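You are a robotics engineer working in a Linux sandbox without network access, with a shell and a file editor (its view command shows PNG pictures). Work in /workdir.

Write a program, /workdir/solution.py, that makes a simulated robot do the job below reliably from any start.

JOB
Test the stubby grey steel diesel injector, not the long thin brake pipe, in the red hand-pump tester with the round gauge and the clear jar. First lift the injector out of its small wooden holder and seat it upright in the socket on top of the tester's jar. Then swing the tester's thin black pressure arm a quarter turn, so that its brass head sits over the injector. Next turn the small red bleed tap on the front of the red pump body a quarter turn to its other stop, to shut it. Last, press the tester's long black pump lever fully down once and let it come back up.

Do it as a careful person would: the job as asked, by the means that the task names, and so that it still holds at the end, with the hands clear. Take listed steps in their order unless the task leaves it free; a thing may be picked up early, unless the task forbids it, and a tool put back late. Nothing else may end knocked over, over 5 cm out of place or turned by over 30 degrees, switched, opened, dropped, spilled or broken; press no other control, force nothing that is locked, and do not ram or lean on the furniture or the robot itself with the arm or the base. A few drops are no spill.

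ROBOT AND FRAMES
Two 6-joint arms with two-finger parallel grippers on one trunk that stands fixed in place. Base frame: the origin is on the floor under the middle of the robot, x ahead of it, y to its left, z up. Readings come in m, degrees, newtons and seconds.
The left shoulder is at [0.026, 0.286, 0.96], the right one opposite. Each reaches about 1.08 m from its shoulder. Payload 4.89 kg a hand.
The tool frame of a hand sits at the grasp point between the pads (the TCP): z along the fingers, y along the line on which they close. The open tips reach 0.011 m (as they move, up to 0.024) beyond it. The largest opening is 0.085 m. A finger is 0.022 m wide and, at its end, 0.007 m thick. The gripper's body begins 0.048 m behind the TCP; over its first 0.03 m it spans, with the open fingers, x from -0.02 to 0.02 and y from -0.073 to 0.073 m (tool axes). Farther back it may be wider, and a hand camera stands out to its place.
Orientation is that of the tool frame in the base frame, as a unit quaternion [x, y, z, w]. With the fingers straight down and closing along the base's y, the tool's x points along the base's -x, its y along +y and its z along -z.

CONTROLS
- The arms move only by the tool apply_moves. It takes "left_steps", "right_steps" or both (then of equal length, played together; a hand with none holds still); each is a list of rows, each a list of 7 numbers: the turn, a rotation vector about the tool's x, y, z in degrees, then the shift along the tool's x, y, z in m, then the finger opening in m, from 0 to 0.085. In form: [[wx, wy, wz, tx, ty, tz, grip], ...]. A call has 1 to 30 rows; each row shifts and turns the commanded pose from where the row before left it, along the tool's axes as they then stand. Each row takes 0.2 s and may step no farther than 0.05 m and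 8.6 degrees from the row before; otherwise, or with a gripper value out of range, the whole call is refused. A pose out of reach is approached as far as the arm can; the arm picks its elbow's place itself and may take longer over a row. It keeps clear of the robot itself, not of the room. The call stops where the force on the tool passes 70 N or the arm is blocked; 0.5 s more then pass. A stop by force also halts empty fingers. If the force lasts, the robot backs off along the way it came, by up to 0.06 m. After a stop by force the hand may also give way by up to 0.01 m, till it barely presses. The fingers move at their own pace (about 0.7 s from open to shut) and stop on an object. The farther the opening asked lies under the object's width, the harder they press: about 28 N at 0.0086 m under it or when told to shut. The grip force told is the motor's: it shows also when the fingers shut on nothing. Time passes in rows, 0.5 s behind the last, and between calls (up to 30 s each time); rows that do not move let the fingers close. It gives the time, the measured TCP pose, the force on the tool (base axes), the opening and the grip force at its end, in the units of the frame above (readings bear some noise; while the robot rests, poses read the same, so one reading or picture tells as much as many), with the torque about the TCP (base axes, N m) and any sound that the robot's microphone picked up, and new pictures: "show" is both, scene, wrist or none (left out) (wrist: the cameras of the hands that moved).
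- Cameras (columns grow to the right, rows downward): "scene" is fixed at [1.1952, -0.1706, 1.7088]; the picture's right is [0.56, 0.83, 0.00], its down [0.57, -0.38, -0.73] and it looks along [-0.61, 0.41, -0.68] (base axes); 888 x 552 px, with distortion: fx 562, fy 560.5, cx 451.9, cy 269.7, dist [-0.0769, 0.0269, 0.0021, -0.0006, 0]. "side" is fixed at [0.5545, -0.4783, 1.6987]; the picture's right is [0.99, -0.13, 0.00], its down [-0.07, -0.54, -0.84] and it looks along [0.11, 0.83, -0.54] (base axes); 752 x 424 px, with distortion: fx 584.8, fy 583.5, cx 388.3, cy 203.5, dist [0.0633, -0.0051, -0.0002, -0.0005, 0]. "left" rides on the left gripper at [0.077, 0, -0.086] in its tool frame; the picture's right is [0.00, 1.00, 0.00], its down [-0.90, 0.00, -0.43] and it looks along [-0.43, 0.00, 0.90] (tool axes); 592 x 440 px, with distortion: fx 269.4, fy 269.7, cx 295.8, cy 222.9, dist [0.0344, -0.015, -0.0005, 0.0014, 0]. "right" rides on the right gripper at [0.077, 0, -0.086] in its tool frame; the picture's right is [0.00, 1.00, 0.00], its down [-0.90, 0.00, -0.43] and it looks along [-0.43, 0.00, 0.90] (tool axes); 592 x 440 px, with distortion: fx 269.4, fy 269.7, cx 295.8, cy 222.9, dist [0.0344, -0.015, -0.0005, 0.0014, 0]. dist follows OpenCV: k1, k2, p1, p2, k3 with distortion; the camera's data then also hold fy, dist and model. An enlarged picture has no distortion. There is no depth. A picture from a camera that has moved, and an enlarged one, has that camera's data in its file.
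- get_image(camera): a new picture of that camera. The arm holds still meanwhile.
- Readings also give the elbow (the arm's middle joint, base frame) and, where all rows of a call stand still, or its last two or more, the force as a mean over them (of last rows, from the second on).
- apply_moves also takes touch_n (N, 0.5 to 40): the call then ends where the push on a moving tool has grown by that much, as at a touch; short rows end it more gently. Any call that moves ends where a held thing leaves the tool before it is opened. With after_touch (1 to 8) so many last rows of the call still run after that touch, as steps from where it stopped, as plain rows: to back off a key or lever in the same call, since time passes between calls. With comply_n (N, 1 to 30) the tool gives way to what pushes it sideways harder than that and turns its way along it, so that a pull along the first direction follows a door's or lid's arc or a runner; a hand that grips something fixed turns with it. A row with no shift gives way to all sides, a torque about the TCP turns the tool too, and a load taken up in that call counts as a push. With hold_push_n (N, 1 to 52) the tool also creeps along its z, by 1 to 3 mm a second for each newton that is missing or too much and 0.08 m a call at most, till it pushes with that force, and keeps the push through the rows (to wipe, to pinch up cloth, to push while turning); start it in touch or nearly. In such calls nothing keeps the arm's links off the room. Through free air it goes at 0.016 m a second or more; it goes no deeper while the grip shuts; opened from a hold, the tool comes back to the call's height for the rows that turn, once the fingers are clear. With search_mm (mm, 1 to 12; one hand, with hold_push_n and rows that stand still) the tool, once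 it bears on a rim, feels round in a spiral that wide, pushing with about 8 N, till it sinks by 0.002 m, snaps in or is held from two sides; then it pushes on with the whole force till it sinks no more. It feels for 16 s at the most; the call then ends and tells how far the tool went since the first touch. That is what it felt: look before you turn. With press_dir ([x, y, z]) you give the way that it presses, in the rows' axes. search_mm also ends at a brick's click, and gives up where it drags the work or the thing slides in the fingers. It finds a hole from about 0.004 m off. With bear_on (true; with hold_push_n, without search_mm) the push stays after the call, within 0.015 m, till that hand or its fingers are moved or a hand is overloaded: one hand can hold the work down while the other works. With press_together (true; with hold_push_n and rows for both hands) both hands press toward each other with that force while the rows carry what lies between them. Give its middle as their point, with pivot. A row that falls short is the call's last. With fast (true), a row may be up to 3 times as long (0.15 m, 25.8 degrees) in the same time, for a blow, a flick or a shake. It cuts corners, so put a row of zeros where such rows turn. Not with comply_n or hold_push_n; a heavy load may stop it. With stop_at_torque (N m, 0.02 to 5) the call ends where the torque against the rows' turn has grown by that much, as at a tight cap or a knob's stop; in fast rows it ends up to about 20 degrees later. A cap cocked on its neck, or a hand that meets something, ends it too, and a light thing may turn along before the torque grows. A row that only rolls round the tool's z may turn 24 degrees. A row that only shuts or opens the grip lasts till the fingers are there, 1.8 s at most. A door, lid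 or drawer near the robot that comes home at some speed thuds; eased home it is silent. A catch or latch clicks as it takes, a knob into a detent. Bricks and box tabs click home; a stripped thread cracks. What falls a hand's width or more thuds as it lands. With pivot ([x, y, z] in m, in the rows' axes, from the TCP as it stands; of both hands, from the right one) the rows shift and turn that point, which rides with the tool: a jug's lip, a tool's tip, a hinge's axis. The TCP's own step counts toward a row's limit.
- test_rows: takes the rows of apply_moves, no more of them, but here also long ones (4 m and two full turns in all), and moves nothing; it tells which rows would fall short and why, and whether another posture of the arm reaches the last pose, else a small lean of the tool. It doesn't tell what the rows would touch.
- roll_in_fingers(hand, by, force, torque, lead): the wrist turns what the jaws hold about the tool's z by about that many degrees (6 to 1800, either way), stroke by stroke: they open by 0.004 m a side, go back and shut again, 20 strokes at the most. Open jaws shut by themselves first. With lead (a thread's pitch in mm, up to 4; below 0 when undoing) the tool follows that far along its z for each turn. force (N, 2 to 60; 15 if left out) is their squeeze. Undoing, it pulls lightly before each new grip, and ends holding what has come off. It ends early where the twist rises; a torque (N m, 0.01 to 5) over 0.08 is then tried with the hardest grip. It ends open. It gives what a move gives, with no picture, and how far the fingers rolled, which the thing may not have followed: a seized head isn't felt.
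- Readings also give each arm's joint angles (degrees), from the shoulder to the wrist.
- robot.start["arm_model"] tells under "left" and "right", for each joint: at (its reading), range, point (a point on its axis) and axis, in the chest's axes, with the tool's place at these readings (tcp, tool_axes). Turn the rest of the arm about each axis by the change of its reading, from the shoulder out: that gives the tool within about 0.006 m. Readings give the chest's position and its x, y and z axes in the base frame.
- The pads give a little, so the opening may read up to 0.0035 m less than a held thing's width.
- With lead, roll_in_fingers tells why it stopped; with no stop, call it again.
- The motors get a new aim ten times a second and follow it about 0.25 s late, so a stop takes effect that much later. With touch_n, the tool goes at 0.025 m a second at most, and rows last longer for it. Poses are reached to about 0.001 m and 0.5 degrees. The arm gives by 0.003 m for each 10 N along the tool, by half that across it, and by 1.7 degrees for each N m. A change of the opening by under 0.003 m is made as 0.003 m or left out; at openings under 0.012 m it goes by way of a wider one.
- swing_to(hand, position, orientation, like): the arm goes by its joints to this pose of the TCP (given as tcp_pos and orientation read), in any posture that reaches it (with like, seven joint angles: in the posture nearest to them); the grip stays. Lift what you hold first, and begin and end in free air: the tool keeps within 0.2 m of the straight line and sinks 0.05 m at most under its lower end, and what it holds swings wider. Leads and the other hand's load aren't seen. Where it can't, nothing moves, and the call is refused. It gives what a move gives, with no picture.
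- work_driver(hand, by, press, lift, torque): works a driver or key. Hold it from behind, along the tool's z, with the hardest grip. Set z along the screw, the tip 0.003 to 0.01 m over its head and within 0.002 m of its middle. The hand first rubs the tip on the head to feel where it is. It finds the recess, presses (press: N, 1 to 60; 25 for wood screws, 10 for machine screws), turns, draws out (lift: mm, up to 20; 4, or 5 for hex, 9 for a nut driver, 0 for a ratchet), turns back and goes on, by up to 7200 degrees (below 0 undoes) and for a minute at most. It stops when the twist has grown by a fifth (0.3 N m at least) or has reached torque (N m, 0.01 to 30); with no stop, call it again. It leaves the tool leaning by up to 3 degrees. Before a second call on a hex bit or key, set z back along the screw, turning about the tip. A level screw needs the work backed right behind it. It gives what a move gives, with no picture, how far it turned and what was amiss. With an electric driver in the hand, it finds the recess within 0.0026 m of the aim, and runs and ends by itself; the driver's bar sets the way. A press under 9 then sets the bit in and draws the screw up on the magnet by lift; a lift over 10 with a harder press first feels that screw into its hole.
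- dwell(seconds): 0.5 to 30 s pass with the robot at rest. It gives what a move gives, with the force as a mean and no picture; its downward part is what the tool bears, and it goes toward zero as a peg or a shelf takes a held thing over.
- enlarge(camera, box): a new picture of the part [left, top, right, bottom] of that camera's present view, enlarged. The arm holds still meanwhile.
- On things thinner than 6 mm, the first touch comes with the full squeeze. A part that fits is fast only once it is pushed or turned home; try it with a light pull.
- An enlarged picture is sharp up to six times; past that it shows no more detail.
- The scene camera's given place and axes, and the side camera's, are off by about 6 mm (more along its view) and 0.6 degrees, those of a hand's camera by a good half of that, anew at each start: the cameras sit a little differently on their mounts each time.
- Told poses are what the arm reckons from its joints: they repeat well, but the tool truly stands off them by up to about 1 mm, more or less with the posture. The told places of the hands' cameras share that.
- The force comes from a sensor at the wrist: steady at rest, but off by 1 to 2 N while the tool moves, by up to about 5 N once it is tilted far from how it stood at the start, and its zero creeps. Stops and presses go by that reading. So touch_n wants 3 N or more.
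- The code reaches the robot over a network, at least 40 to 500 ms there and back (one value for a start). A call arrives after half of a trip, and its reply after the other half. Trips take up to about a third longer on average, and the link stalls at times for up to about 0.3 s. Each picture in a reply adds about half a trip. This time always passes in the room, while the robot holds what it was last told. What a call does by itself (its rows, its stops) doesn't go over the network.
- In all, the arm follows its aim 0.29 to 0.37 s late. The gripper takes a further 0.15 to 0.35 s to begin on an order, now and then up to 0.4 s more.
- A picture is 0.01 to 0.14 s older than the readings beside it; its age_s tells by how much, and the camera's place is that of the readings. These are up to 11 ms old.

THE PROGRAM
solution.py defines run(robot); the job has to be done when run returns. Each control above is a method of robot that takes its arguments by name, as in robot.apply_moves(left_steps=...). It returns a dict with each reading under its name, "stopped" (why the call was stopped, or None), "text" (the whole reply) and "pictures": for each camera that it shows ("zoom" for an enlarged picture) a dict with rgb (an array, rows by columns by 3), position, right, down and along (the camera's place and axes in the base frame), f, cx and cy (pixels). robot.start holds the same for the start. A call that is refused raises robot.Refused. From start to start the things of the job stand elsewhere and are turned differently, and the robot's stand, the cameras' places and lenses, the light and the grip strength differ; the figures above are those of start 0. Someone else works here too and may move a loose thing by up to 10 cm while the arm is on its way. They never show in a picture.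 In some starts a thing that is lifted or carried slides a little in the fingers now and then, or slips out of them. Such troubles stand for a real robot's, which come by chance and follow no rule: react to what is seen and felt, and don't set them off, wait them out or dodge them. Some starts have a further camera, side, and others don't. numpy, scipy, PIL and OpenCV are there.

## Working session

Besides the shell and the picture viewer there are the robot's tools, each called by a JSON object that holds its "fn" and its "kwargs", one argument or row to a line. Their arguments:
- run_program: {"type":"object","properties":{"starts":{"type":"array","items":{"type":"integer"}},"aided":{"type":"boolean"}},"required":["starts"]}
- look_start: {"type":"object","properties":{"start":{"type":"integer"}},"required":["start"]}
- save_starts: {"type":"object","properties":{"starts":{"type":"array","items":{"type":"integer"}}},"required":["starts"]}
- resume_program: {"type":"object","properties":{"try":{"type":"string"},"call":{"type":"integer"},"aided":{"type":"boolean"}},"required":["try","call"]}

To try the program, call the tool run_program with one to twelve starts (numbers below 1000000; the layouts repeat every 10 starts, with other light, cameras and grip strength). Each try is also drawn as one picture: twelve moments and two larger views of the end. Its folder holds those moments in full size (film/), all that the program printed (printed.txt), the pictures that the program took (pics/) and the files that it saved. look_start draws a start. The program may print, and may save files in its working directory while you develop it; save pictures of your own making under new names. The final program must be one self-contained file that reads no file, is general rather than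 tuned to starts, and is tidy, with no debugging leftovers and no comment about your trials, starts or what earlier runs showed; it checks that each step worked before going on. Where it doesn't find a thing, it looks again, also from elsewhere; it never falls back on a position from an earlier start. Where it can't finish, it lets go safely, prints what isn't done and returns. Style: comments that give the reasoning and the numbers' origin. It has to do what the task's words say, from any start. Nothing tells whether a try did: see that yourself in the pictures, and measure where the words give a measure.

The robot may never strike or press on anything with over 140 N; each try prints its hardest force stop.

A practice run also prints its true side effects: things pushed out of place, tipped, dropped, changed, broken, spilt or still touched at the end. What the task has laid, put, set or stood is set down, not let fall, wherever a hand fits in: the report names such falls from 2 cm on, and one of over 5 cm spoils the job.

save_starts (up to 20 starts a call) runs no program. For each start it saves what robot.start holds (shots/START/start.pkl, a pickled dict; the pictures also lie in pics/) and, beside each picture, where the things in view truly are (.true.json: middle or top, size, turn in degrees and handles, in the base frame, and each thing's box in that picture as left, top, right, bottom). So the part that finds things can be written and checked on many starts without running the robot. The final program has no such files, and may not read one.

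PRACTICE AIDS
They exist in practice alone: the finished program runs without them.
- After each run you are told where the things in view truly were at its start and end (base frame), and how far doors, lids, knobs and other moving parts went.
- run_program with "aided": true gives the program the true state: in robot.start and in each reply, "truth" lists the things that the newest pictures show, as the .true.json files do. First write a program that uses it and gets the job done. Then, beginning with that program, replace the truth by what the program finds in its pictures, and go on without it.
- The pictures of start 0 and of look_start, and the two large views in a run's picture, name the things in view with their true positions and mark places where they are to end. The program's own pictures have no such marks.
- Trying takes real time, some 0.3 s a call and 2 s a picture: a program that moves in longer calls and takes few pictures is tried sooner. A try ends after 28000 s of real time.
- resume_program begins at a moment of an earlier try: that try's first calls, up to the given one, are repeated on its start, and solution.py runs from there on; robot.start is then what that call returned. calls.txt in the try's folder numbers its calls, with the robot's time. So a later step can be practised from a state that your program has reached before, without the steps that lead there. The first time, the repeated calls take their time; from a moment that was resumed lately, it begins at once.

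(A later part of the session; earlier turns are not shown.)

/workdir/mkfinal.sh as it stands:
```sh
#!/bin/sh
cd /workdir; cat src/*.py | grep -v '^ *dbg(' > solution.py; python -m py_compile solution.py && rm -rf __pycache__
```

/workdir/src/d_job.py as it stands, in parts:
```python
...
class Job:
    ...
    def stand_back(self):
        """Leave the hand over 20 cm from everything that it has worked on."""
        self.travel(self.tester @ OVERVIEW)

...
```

{"fn": "run_program", "kwargs": {
  "starts": [20170,31271,42372,53473,64574,75675,86776,97877,108978,119079]
}}

```text
start 20170: the program ran to its end; ended at 218 s after 106 calls; force stops 0; side effects: none; picture: runs/025_start20170/film.png
truly, at the start (base frame, m): diesel injector middle [0.7, 0.228, 0.912], turned 0.0 degrees; diesel nozzle tester holder top [0.92, 0.17, 0.96], turned -90.0 degrees; diesel nozzle tester pressure pipe middle [0.98, 0.111, 1.06], turned to 0.0 degrees (shut 0.0, open 90.0); diesel nozzle tester bleed tap middle [0.848, 0.3, 0.975], turned to 90.0 degrees (shut 0.0, open 90.0); diesel nozzle tester pump lever middle [0.836, 0.37, 1.037], turned to -0.0 degrees (shut 0.0, open 35.0)
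truly, at the end (base frame, m): diesel injector middle [0.92, 0.169, 1.0], turned 0.0 degrees; diesel nozzle tester holder top [0.92, 0.17, 0.96], turned -90.0 degrees; diesel nozzle tester pressure pipe middle [0.921, 0.17, 1.06], turned to 90.0 degrees (shut 0.0, open 90.0); diesel nozzle tester bleed tap middle [0.848, 0.275, 0.95], turned to -0.0 degrees (shut 0.0, open 90.0); diesel nozzle tester pump lever middle [0.836, 0.37, 1.037], turned to -0.0 degrees (shut 0.0, open 35.0); diesel nozzle tester bar gauge needle middle [0.95, 0.261, 1.105], turned to 20.6 degrees (shut 0.0, open 270.0); diesel nozzle tester sealing head middle [0.92, 0.17, 1.045], slid to 0.0022 (shut 0.0, open 0.008); nozzle holder middle [0.7, 0.198, 0.878], turned -90.0 degrees
truly, parts that move: diesel nozzle tester pressure pipe turns from 0 (shut) to 90 (open) degrees: 0 at the start, 0 to 90 on the way, 90 at the end; diesel nozzle tester bleed tap turns from 0 (shut) to 90 (open) degrees: 90 at the start, -0 to 90 on the way, -0 at the end; diesel nozzle tester pump lever turns from 0 (shut) to 35 (open) degrees: -0 at the start, -0 to 35 on the way, -0 at the end; diesel nozzle tester bar gauge needle turns from 0 (shut) to 270 (open) degrees: -0 at the start, -0 to 20.6 on the way, 20.6 at the end; diesel nozzle tester sealing head slides from 0 (shut) to 8 (open) mm: -0 at the start, -0 to 3.9 on the way, 2.2 at the end; springs drawer slides from 0 (shut) to 351 (open) mm: 0 at the start, 0 to 0 on the way, 0 at the end; pipe flaring press lever turns from 0 (shut) to 70 (open) degrees: -0 at the start, -0 to -0 on the way, -0 at the end; pipe flaring press punch slides from 0 (shut) to 44 (open) mm: -0 at the start, -0 to -0 on the way, -0 at the end
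Done: injector seated, pressure arm over it, bleed tap shut, one pump stroke made.

start 31271: the program ran to its end; ended at 234 s after 108 calls; force stops 0; side effects: none; picture: runs/025_start31271/film.png
truly, at the start (base frame, m): diesel injector middle [0.624, 0.058, 0.912], turned -45.0 degrees; diesel nozzle tester holder top [0.771, -0.106, 0.96], turned -135.0 degrees; diesel nozzle tester pressure pipe middle [0.771, -0.19, 1.06], turned to 0.0 degrees (shut 0.0, open 90.0); diesel nozzle tester bleed tap middle [0.812, 0.037, 0.975], turned to 90.0 degrees (shut 0.0, open 90.0); diesel nozzle tester pump lever middle [0.853, 0.096, 1.037], turned to -0.0 degrees (shut 0.0, open 35.0)
truly, at the end (base frame, m): diesel injector middle [0.77, -0.105, 1.0], turned -45.0 degrees; diesel nozzle tester holder top [0.771, -0.106, 0.96], turned -135.0 degrees; diesel nozzle tester pressure pipe middle [0.771, -0.106, 1.06], turned to 90.0 degrees (shut 0.0, open 90.0); diesel nozzle tester bleed tap middle [0.794, 0.019, 0.95], turned to -0.0 degrees (shut 0.0, open 90.0); diesel nozzle tester pump lever middle [0.853, 0.096, 1.037], turned to -0.0 degrees (shut 0.0, open 35.0); diesel nozzle tester bar gauge needle middle [0.856, -0.063, 1.105], turned to 20.7 degrees (shut 0.0, open 270.0); diesel nozzle tester sealing head middle [0.771, -0.106, 1.045], slid to 0.0022 (shut 0.0, open 0.008); nozzle holder middle [0.602, 0.037, 0.878], turned -135.0 degrees
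truly, parts that move: diesel nozzle tester pressure pipe turns from 0 (shut) to 90 (open) degrees: 0 at the start, 0 to 90 on the way, 90 at the end; diesel nozzle tester bleed tap turns from 0 (shut) to 90 (open) degrees: 90 at the start, -0 to 90 on the way, -0 at the end; diesel nozzle tester pump lever turns from 0 (shut) to 35 (open) degrees: -0 at the start, -0 to 35 on the way, -0 at the end; diesel nozzle tester bar gauge needle turns from 0 (shut) to 270 (open) degrees: -0 at the start, -0 to 20.7 on the way, 20.7 at the end; diesel nozzle tester sealing head slides from 0 (shut) to 8 (open) mm: -0 at the start, -0 to 4.6 on the way, 2.2 at the end; springs drawer slides from 0 (shut) to 351 (open) mm: 0 at the start, 0 to 0 on the way, 0 at the end; pipe flaring press lever turns from 0 (shut) to 70 (open) degrees: -0 at the start, -0 to -0 on the way, -0 at the end; pipe flaring press punch slides from 0 (shut) to 44 (open) mm: -0 at the start, -0 to -0 on the way, -0 at the end
Done: injector seated, pressure arm over it, bleed tap shut, one pump stroke made.

start 42372: the program ran to its end; ended at 203 s after 107 calls; force stops 0; side effects: none; picture: runs/025_start42372/film.png
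truly, at the start (base frame, m): diesel injector middle [0.65, 0.274, 0.912], turned 0.0 degrees; diesel nozzle tester holder top [0.87, 0.17, 0.96], turned -90.0 degrees; diesel nozzle tester pressure pipe middle [0.93, 0.111, 1.06], turned to 0.0 degrees (shut 0.0, open 90.0); diesel nozzle tester bleed tap middle [0.798, 0.3, 0.975], turned to 90.0 degrees (shut 0.0, open 90.0); diesel nozzle tester pump lever middle [0.786, 0.37, 1.037], turned to -0.0 degrees (shut 0.0, open 35.0)
truly, at the end (base frame, m): diesel injector middle [0.869, 0.17, 1.0], turned 0.0 degrees; diesel nozzle tester holder top [0.87, 0.17, 0.96], turned -90.0 degrees; diesel nozzle tester pressure pipe middle [0.871, 0.17, 1.06], turned to 90.0 degrees (shut 0.0, open 90.0); diesel nozzle tester bleed tap middle [0.798, 0.275, 0.95], turned to -0.0 degrees (shut 0.0, open 90.0); diesel nozzle tester pump lever middle [0.786, 0.37, 1.037], turned to -0.0 degrees (shut 0.0, open 35.0); diesel nozzle tester bar gauge needle middle [0.9, 0.261, 1.105], turned to 20.7 degrees (shut 0.0, open 270.0); diesel nozzle tester sealing head middle [0.87, 0.17, 1.045], slid to 0.0022 (shut 0.0, open 0.008); nozzle holder middle [0.65, 0.244, 0.878], turned -90.0 degrees
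truly, parts that move: diesel nozzle tester pressure pipe turns from 0 (shut) to 90 (open) degrees: 0 at the start, 0 to 90 on the way, 90 at the end; diesel nozzle tester bleed tap turns from 0 (shut) to 90 (open) degrees: 90 at the start, -0 to 90 on the way, -0 at the end; diesel nozzle tester pump lever turns from 0 (shut) to 35 (open) degrees: -0 at the start, -0 to 35 on the way, -0 at the end; diesel nozzle tester sealing head slides from 0 (shut) to 8 (open) mm: -0 at the start, -0 to 5.3 on the way, 2.2 at the end; diesel nozzle tester bar gauge needle turns from 0 (shut) to 270 (open) degrees: -0 at the start, -0 to 20.7 on the way, 20.7 at the end; springs drawer slides from 0 (shut) to 351 (open) mm: 0 at the start, 0 to 0 on the way, 0 at the end; pipe flaring press lever turns from 0 (shut) to 70 (open) degrees: -0 at the start, -0 to -0 on the way, -0 at the end; pipe flaring press punch slides from 0 (shut) to 44 (open) mm: -0 at the start, -0 to -0 on the way, -0 at the end
Done: injector seated, pressure arm over it, bleed tap shut, one pump stroke made.

start 53473: the program ran to its end; ended at 201 s after 108 calls; force stops 0; side effects: none; picture: runs/025_start53473/film.png
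truly, at the start (base frame, m): diesel injector middle [0.749, 0.1, 0.912], turned 0.0 degrees; diesel nozzle tester holder top [0.92, 0.17, 0.96], turned -90.0 degrees; diesel nozzle tester pressure pipe middle [0.98, 0.111, 1.06], turned to 0.0 degrees (shut 0.0, open 90.0); diesel nozzle tester bleed tap middle [0.848, 0.3, 0.975], turned to 90.0 degrees (shut 0.0, open 90.0); diesel nozzle tester pump lever middle [0.836, 0.37, 1.037], turned to -0.0 degrees (shut 0.0, open 35.0)
truly, at the end (base frame, m): diesel injector middle [0.919, 0.17, 1.0], turned -1.0 degrees; diesel nozzle tester holder top [0.92, 0.17, 0.96], turned -90.0 degrees; diesel nozzle tester pressure pipe middle [0.921, 0.17, 1.06], turned to 90.0 degrees (shut 0.0, open 90.0); diesel nozzle tester bleed tap middle [0.848, 0.275, 0.95], turned to -0.0 degrees (shut 0.0, open 90.0); diesel nozzle tester pump lever middle [0.836, 0.37, 1.037], turned to -0.0 degrees (shut 0.0, open 35.0); diesel nozzle tester bar gauge needle middle [0.95, 0.261, 1.105], turned to 20.4 degrees (shut 0.0, open 270.0); diesel nozzle tester sealing head middle [0.92, 0.17, 1.045], slid to 0.0022 (shut 0.0, open 0.008); nozzle holder middle [0.749, 0.07, 0.878], turned -90.0 degrees
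truly, parts that move: diesel nozzle tester pressure pipe turns from 0 (shut) to 90 (open) degrees: 0 at the start, 0 to 90 on the way, 90 at the end; diesel nozzle tester bleed tap turns from 0 (shut) to 90 (open) degrees: 90 at the start, -0 to 90 on the way, -0 at the end; diesel nozzle tester pump lever turns from 0 (shut) to 35 (open) degrees: -0 at the start, -0 to 35 on the way, -0 at the end; diesel nozzle tester sealing head slides from 0 (shut) to 8 (open) mm: -0 at the start, -0 to 5.9 on the way, 2.2 at the end; diesel nozzle tester bar gauge needle turns from 0 (shut) to 270 (open) degrees: -0 at the start, -0 to 20.4 on the way, 20.4 at the end; springs drawer slides from 0 (shut) to 351 (open) mm: 0 at the start, 0 to 0 on the way, 0 at the end; pipe flaring press lever turns from 0 (shut) to 70 (open) degrees: -0 at the start, -0 to -0 on the way, -0 at the end; pipe flaring press punch slides from 0 (shut) to 44 (open) mm: -0 at the start, -0 to -0 on the way, -0 at the end
Done: injector seated, pressure arm over it, bleed tap shut, one pump stroke made.

start 64574: the program ran to its end; ended at 211 s after 107 calls; force stops 0; side effects: none; picture: runs/025_start64574/film.png
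truly, at the start (base frame, m): diesel injector middle [0.61, 0.026, 0.912], turned -45.0 degrees; diesel nozzle tester holder top [0.841, -0.106, 0.96], turned -135.0 degrees; diesel nozzle tester pressure pipe middle [0.842, -0.19, 1.06], turned to 0.0 degrees (shut 0.0, open 90.0); diesel nozzle tester bleed tap middle [0.882, 0.037, 0.975], turned to 90.0 degrees (shut 0.0, open 90.0); diesel nozzle tester pump lever middle [0.924, 0.096, 1.037], turned to -0.0 degrees (shut 0.0, open 35.0)
truly, at the end (base frame, m): diesel injector middle [0.841, -0.105, 1.0], turned -45.0 degrees; diesel nozzle tester holder top [0.841, -0.106, 0.96], turned -135.0 degrees; diesel nozzle tester pressure pipe middle [0.842, -0.106, 1.06], turned to 90.0 degrees (shut 0.0, open 90.0); diesel nozzle tester bleed tap middle [0.865, 0.019, 0.95], turned to -0.0 degrees (shut 0.0, open 90.0); diesel nozzle tester pump lever middle [0.924, 0.096, 1.037], turned to -0.0 degrees (shut 0.0, open 35.0); diesel nozzle tester bar gauge needle middle [0.926, -0.063, 1.105], turned to 19.9 degrees (shut 0.0, open 270.0); diesel nozzle tester sealing head middle [0.841, -0.106, 1.045], slid to 0.0022 (shut 0.0, open 0.008); nozzle holder middle [0.589, 0.005, 0.878], turned -135.0 degrees
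truly, parts that move: diesel nozzle tester pressure pipe turns from 0 (shut) to 90 (open) degrees: 0 at the start, 0 to 90 on the way, 90 at the end; diesel nozzle tester bleed tap turns from 0 (shut) to 90 (open) degrees: 90 at the start, -0 to 90 on the way, -0 at the end; diesel nozzle tester pump lever turns from 0 (shut) to 35 (open) degrees: -0 at the start, -0 to 35 on the way, -0 at the end; diesel nozzle tester bar gauge needle turns from 0 (shut) to 270 (open) degrees: -0 at the start, -0 to 19.9 on the way, 19.9 at the end; diesel nozzle tester sealing head slides from 0 (shut) to 8 (open) mm: -0 at the start, -0 to 5.2 on the way, 2.2 at the end; springs drawer slides from 0 (shut) to 351 (open) mm: 0 at the start, 0 to 0 on the way, 0 at the end; pipe flaring press lever turns from 0 (shut) to 70 (open) degrees: -0 at the start, -0 to -0 on the way, -0 at the end; pipe flaring press punch slides from 0 (shut) to 44 (open) mm: -0 at the start, -0 to -0 on the way, -0 at the end
Done: injector seated, pressure arm over it, bleed tap shut, one pump stroke made.

start 75675: the program ran to its end; ended at 209 s after 108 calls; force stops 0; side effects: none; picture: runs/025_start75675/film.png
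truly, at the start (base frame, m): diesel injector middle [0.678, 0.113, 0.912], turned -45.0 degrees; diesel nozzle tester holder top [0.841, -0.035, 0.96], turned -135.0 degrees; diesel nozzle tester pressure pipe middle [0.842, -0.119, 1.06], turned to 0.0 degrees (shut 0.0, open 90.0); diesel nozzle tester bleed tap middle [0.882, 0.108, 0.975], turned to 90.0 degrees (shut 0.0, open 90.0); diesel nozzle tester pump lever middle [0.924, 0.166, 1.037], turned to -0.0 degrees (shut 0.0, open 35.0)
truly, at the end (base frame, m): diesel injector middle [0.84, -0.034, 1.0], turned -45.0 degrees; diesel nozzle tester holder top [0.841, -0.035, 0.96], turned -135.0 degrees; diesel nozzle tester pressure pipe middle [0.842, -0.036, 1.06], turned to 90.0 degrees (shut 0.0, open 90.0); diesel nozzle tester bleed tap middle [0.865, 0.09, 0.95], turned to -0.0 degrees (shut 0.0, open 90.0); diesel nozzle tester pump lever middle [0.924, 0.166, 1.037], turned to -0.0 degrees (shut 0.0, open 35.0); diesel nozzle tester bar gauge needle middle [0.926, 0.008, 1.105], turned to 19.9 degrees (shut 0.0, open 270.0); diesel nozzle tester sealing head middle [0.841, -0.035, 1.045], slid to 0.0022 (shut 0.0, open 0.008); nozzle holder middle [0.657, 0.091, 0.878], turned -135.0 degrees
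truly, parts that move: diesel nozzle tester pressure pipe turns from 0 (shut) to 90 (open) degrees: 0 at the start, 0 to 90 on the way, 90 at the end; diesel nozzle tester bleed tap turns from 0 (shut) to 90 (open) degrees: 90 at the start, -0 to 90 on the way, -0 at the end; diesel nozzle tester pump lever turns from 0 (shut) to 35 (open) degrees: -0 at the start, -0 to 35 on the way, -0 at the end; diesel nozzle tester bar gauge needle turns from 0 (shut) to 270 (open) degrees: -0 at the start, -0 to 19.9 on the way, 19.9 at the end; diesel nozzle tester sealing head slides from 0 (shut) to 8 (open) mm: -0 at the start, -0 to 5.2 on the way, 2.2 at the end; springs drawer slides from 0 (shut) to 351 (open) mm: 0 at the start, 0 to 0 on the way, 0 at the end; pipe flaring press lever turns from 0 (shut) to 70 (open) degrees: -0 at the start, -0 to -0 on the way, -0 at the end; pipe flaring press punch slides from 0 (shut) to 44 (open) mm: -0 at the start, -0 to -0 on the way, -0 at the end
Done: injector seated, pressure arm over it, bleed tap shut, one pump stroke made.

start 86776: the program ran to its end; ended at 193 s after 108 calls; force stops 0; side effects: none; picture: runs/025_start86776/film.png
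truly, at the start (base frame, m): diesel injector middle [0.555, -0.413, 0.912], turned -45.0 degrees; diesel nozzle tester holder top [0.736, -0.495, 0.96], turned -135.0 degrees; diesel nozzle tester pressure pipe middle [0.736, -0.579, 1.06], turned to 0.0 degrees (shut 0.0, open 90.0); diesel nozzle tester bleed tap middle [0.777, -0.352, 0.975], turned to 90.0 degrees (shut 0.0, open 90.0); diesel nozzle tester pump lever middle [0.818, -0.293, 1.037], turned to -0.0 degrees (shut 0.0, open 35.0)
truly, at the end (base frame, m): diesel injector middle [0.735, -0.495, 1.0], turned -44.0 degrees; diesel nozzle tester holder top [0.736, -0.495, 0.96], turned -135.0 degrees; diesel nozzle tester pressure pipe middle [0.736, -0.495, 1.06], turned to 90.0 degrees (shut 0.0, open 90.0); diesel nozzle tester bleed tap middle [0.759, -0.369, 0.95], turned to -0.0 degrees (shut 0.0, open 90.0); diesel nozzle tester pump lever middle [0.818, -0.293, 1.037], turned to -0.0 degrees (shut 0.0, open 35.0); diesel nozzle tester bar gauge needle middle [0.82, -0.451, 1.105], turned to 20.7 degrees (shut 0.0, open 270.0); diesel nozzle tester sealing head middle [0.736, -0.495, 1.045], slid to 0.0022 (shut 0.0, open 0.008); nozzle holder middle [0.534, -0.435, 0.878], turned -135.0 degrees
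truly, parts that move: diesel nozzle tester pressure pipe turns from 0 (shut) to 90 (open) degrees: 0 at the start, 0 to 90 on the way, 90 at the end; diesel nozzle tester bleed tap turns from 0 (shut) to 90 (open) degrees: 90 at the start, -0 to 90 on the way, -0 at the end; diesel nozzle tester pump lever turns from 0 (shut) to 35 (open) degrees: -0 at the start, -0 to 35 on the way, -0 at the end; diesel nozzle tester bar gauge needle turns from 0 (shut) to 270 (open) degrees: -0 at the start, -0 to 20.7 on the way, 20.7 at the end; diesel nozzle tester sealing head slides from 0 (shut) to 8 (open) mm: -0 at the start, -0 to 6.2 on the way, 2.2 at the end; springs drawer slides from 0 (shut) to 351 (open) mm: 0 at the start, 0 to 0 on the way, 0 at the end; pipe flaring press lever turns from 0 (shut) to 70 (open) degrees: -0 at the start, -0 to -0 on the way, -0 at the end; pipe flaring press punch slides from 0 (shut) to 44 (open) mm: -0 at the start, -0 to -0 on the way, -0 at the end
Done: injector seated, pressure arm over it, bleed tap shut, one pump stroke made.

start 97877: the program ran to its end; ended at 211 s after 107 calls; force stops 0; side effects: none; picture: runs/025_start97877/film.png
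truly, at the start (base frame, m): diesel injector middle [0.583, 0.1, 0.912], turned 0.0 degrees; diesel nozzle tester holder top [0.87, 0.17, 0.96], turned -90.0 degrees; diesel nozzle tester pressure pipe middle [0.93, 0.111, 1.06], turned to 0.0 degrees (shut 0.0, open 90.0); diesel nozzle tester bleed tap middle [0.798, 0.3, 0.975], turned to 90.0 degrees (shut 0.0, open 90.0); diesel nozzle tester pump lever middle [0.786, 0.37, 1.037], turned to -0.0 degrees (shut 0.0, open 35.0)
truly, at the end (base frame, m): diesel injector middle [0.869, 0.172, 1.0], turned 0.0 degrees; diesel nozzle tester holder top [0.87, 0.17, 0.96], turned -90.0 degrees; diesel nozzle tester pressure pipe middle [0.871, 0.17, 1.06], turned to 90.0 degrees (shut 0.0, open 90.0); diesel nozzle tester bleed tap middle [0.798, 0.275, 0.95], turned to -0.0 degrees (shut 0.0, open 90.0); diesel nozzle tester pump lever middle [0.786, 0.37, 1.037], turned to -0.0 degrees (shut 0.0, open 35.0); diesel nozzle tester bar gauge needle middle [0.9, 0.261, 1.105], turned to 19.9 degrees (shut 0.0, open 270.0); diesel nozzle tester sealing head middle [0.87, 0.17, 1.045], slid to 0.0022 (shut 0.0, open 0.008); nozzle holder middle [0.583, 0.07, 0.878], turned -90.0 degrees
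truly, parts that move: diesel nozzle tester pressure pipe turns from 0 (shut) to 90 (open) degrees: 0 at the start, 0 to 90 on the way, 90 at the end; diesel nozzle tester bleed tap turns from 0 (shut) to 90 (open) degrees: 90 at the start, -0 to 90 on the way, -0 at the end; diesel nozzle tester pump lever turns from 0 (shut) to 35 (open) degrees: -0 at the start, -0 to 35 on the way, -0 at the end; diesel nozzle tester sealing head slides from 0 (shut) to 8 (open) mm: -0 at the start, -0 to 6 on the way, 2.2 at the end; diesel nozzle tester bar gauge needle turns from 0 (shut) to 270 (open) degrees: -0 at the start, -0 to 19.9 on the way, 19.9 at the end; springs drawer slides from 0 (shut) to 351 (open) mm: 0 at the start, 0 to 0 on the way, 0 at the end; pipe flaring press lever turns from 0 (shut) to 70 (open) degrees: -0 at the start, -0 to -0 on the way, -0 at the end; pipe flaring press punch slides from 0 (shut) to 44 (open) mm: -0 at the start, -0 to -0 on the way, -0 at the end
Done: injector seated, pressure arm over it, bleed tap shut, one pump stroke made.

start 108978: the program ran to its end; ended at 205 s after 108 calls; force stops 0; side effects: none; picture: runs/025_start108978/film.png
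truly, at the start (base frame, m): diesel injector middle [0.7, 0.206, 0.912], turned 0.0 degrees; diesel nozzle tester holder top [0.92, 0.17, 0.96], turned -90.0 degrees; diesel nozzle tester pressure pipe middle [0.98, 0.111, 1.06], turned to 0.0 degrees (shut 0.0, open 90.0); diesel nozzle tester bleed tap middle [0.848, 0.3, 0.975], turned to 90.0 degrees (shut 0.0, open 90.0); diesel nozzle tester pump lever middle [0.836, 0.37, 1.037], turned to -0.0 degrees (shut 0.0, open 35.0)
truly, at the end (base frame, m): diesel injector middle [0.92, 0.169, 1.0], turned 0.0 degrees; diesel nozzle tester holder top [0.92, 0.17, 0.96], turned -90.0 degrees; diesel nozzle tester pressure pipe middle [0.921, 0.17, 1.06], turned to 90.0 degrees (shut 0.0, open 90.0); diesel nozzle tester bleed tap middle [0.848, 0.275, 0.95], turned to -0.0 degrees (shut 0.0, open 90.0); diesel nozzle tester pump lever middle [0.836, 0.37, 1.037], turned to -0.0 degrees (shut 0.0, open 35.0); diesel nozzle tester bar gauge needle middle [0.95, 0.261, 1.105], turned to 20.8 degrees (shut 0.0, open 270.0); diesel nozzle tester sealing head middle [0.92, 0.17, 1.045], slid to 0.0022 (shut 0.0, open 0.008); nozzle holder middle [0.7, 0.176, 0.878], turned -90.0 degrees
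truly, parts that move: diesel nozzle tester pressure pipe turns from 0 (shut) to 90 (open) degrees: 0 at the start, 0 to 90 on the way, 90 at the end; diesel nozzle tester bleed tap turns from 0 (shut) to 90 (open) degrees: 90 at the start, -0 to 90 on the way, -0 at the end; diesel nozzle tester pump lever turns from 0 (shut) to 35 (open) degrees: -0 at the start, -0 to 35 on the way, -0 at the end; diesel nozzle tester sealing head slides from 0 (shut) to 8 (open) mm: -0 at the start, -0 to 5.3 on the way, 2.2 at the end; diesel nozzle tester bar gauge needle turns from 0 (shut) to 270 (open) degrees: -0 at the start, -0 to 20.8 on the way, 20.8 at the end; springs drawer slides from 0 (shut) to 351 (open) mm: 0 at the start, 0 to 0 on the way, 0 at the end; pipe flaring press lever turns from 0 (shut) to 70 (open) degrees: -0 at the start, -0 to -0 on the way, -0 at the end; pipe flaring press punch slides from 0 (shut) to 44 (open) mm: -0 at the start, -0 to -0 on the way, -0 at the end
Done: injector seated, pressure arm over it, bleed tap shut, one pump stroke made.

start 119079: the program ran to its end; ended at 213 s after 109 calls; force stops 0; side effects: none; picture: runs/025_start119079/film.png
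truly, at the start (base frame, m): diesel injector middle [0.598, -0.038, 0.912], turned -45.0 degrees; diesel nozzle tester holder top [0.771, -0.177, 0.96], turned -135.0 degrees; diesel nozzle tester pressure pipe middle [0.771, -0.261, 1.06], turned to 0.0 degrees (shut 0.0, open 90.0); diesel nozzle tester bleed tap middle [0.812, -0.034, 0.975], turned to 90.0 degrees (shut 0.0, open 90.0); diesel nozzle tester pump lever middle [0.853, 0.025, 1.037], turned to -0.0 degrees (shut 0.0, open 35.0); diesel nozzle tester sealing head middle [0.771, -0.262, 1.043], slid to -0.0 (shut 0.0, open 0.008)
truly, at the end (base frame, m): diesel injector middle [0.771, -0.177, 1.0], turned -44.0 degrees; diesel nozzle tester holder top [0.771, -0.177, 0.96], turned -135.0 degrees; diesel nozzle tester pressure pipe middle [0.771, -0.177, 1.06], turned to 90.0 degrees (shut 0.0, open 90.0); diesel nozzle tester bleed tap middle [0.794, -0.052, 0.95], turned to -0.0 degrees (shut 0.0, open 90.0); diesel nozzle tester pump lever middle [0.853, 0.025, 1.037], turned to -0.0 degrees (shut 0.0, open 35.0); diesel nozzle tester bar gauge needle middle [0.856, -0.134, 1.105], turned to 20.5 degrees (shut 0.0, open 270.0); diesel nozzle tester sealing head middle [0.771, -0.177, 1.045], slid to 0.0022 (shut 0.0, open 0.008); nozzle holder middle [0.577, -0.059, 0.878], turned -135.0 degrees
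truly, parts that move: diesel nozzle tester pressure pipe turns from 0 (shut) to 90 (open) degrees: 0 at the start, 0 to 90 on the way, 90 at the end; diesel nozzle tester bleed tap turns from 0 (shut) to 90 (open) degrees: 90 at the start, -0 to 90 on the way, -0 at the end; diesel nozzle tester pump lever turns from 0 (shut) to 35 (open) degrees: -0 at the start, -0 to 35 on the way, -0 at the end; diesel nozzle tester sealing head slides from 0 (shut) to 8 (open) mm: -0 at the start, -0 to 5.8 on the way, 2.2 at the end; diesel nozzle tester bar gauge needle turns from 0 (shut) to 270 (open) degrees: -0 at the start, -0 to 20.5 on the way, 20.5 at the end; springs drawer slides from 0 (shut) to 351 (open) mm: 0 at the start, 0 to 0 on the way, 0 at the end; pipe flaring press lever turns from 0 (shut) to 70 (open) degrees: -0 at the start, -0 to -0 on the way, -0 at the end; pipe flaring press punch slides from 0 (shut) to 44 (open) mm: -0 at the start, -0 to -0 on the way, -0 at the end
Done: injector seated, pressure arm over it, bleed tap shut, one pump stroke made.
```

```bash
cd /workdir && sed -i 's/"""Leave the hand over 20 cm from everything that it has worked on."""/"""Leave the hand at the overview, where it is 17 cm from the nearest part of the tester."""/' src/d_job.py && ./mkfinal.sh && diff dev/final_v3.py solution.py; cp solution.py dev/final_v4.py; md5sum solution.py; for d in runs/025_*; do awk '{printf "%s", substr($4,1,1)}' $d/calls.txt | cut -c1-46; done | sort | uniq -c
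```

```text
1362c1362
<         """Leave the hand over 20 cm from everything that it has worked on."""
---
>         """Leave the hand at the overview, where it is 17 cm from the nearest part of the tester."""
9577e47d1c2251a8581a371e50ba3f42  solution.py
     10 adgadgadgeaadgadgaadgeaadgeaaaadgeaaaaaaaaaaad
```

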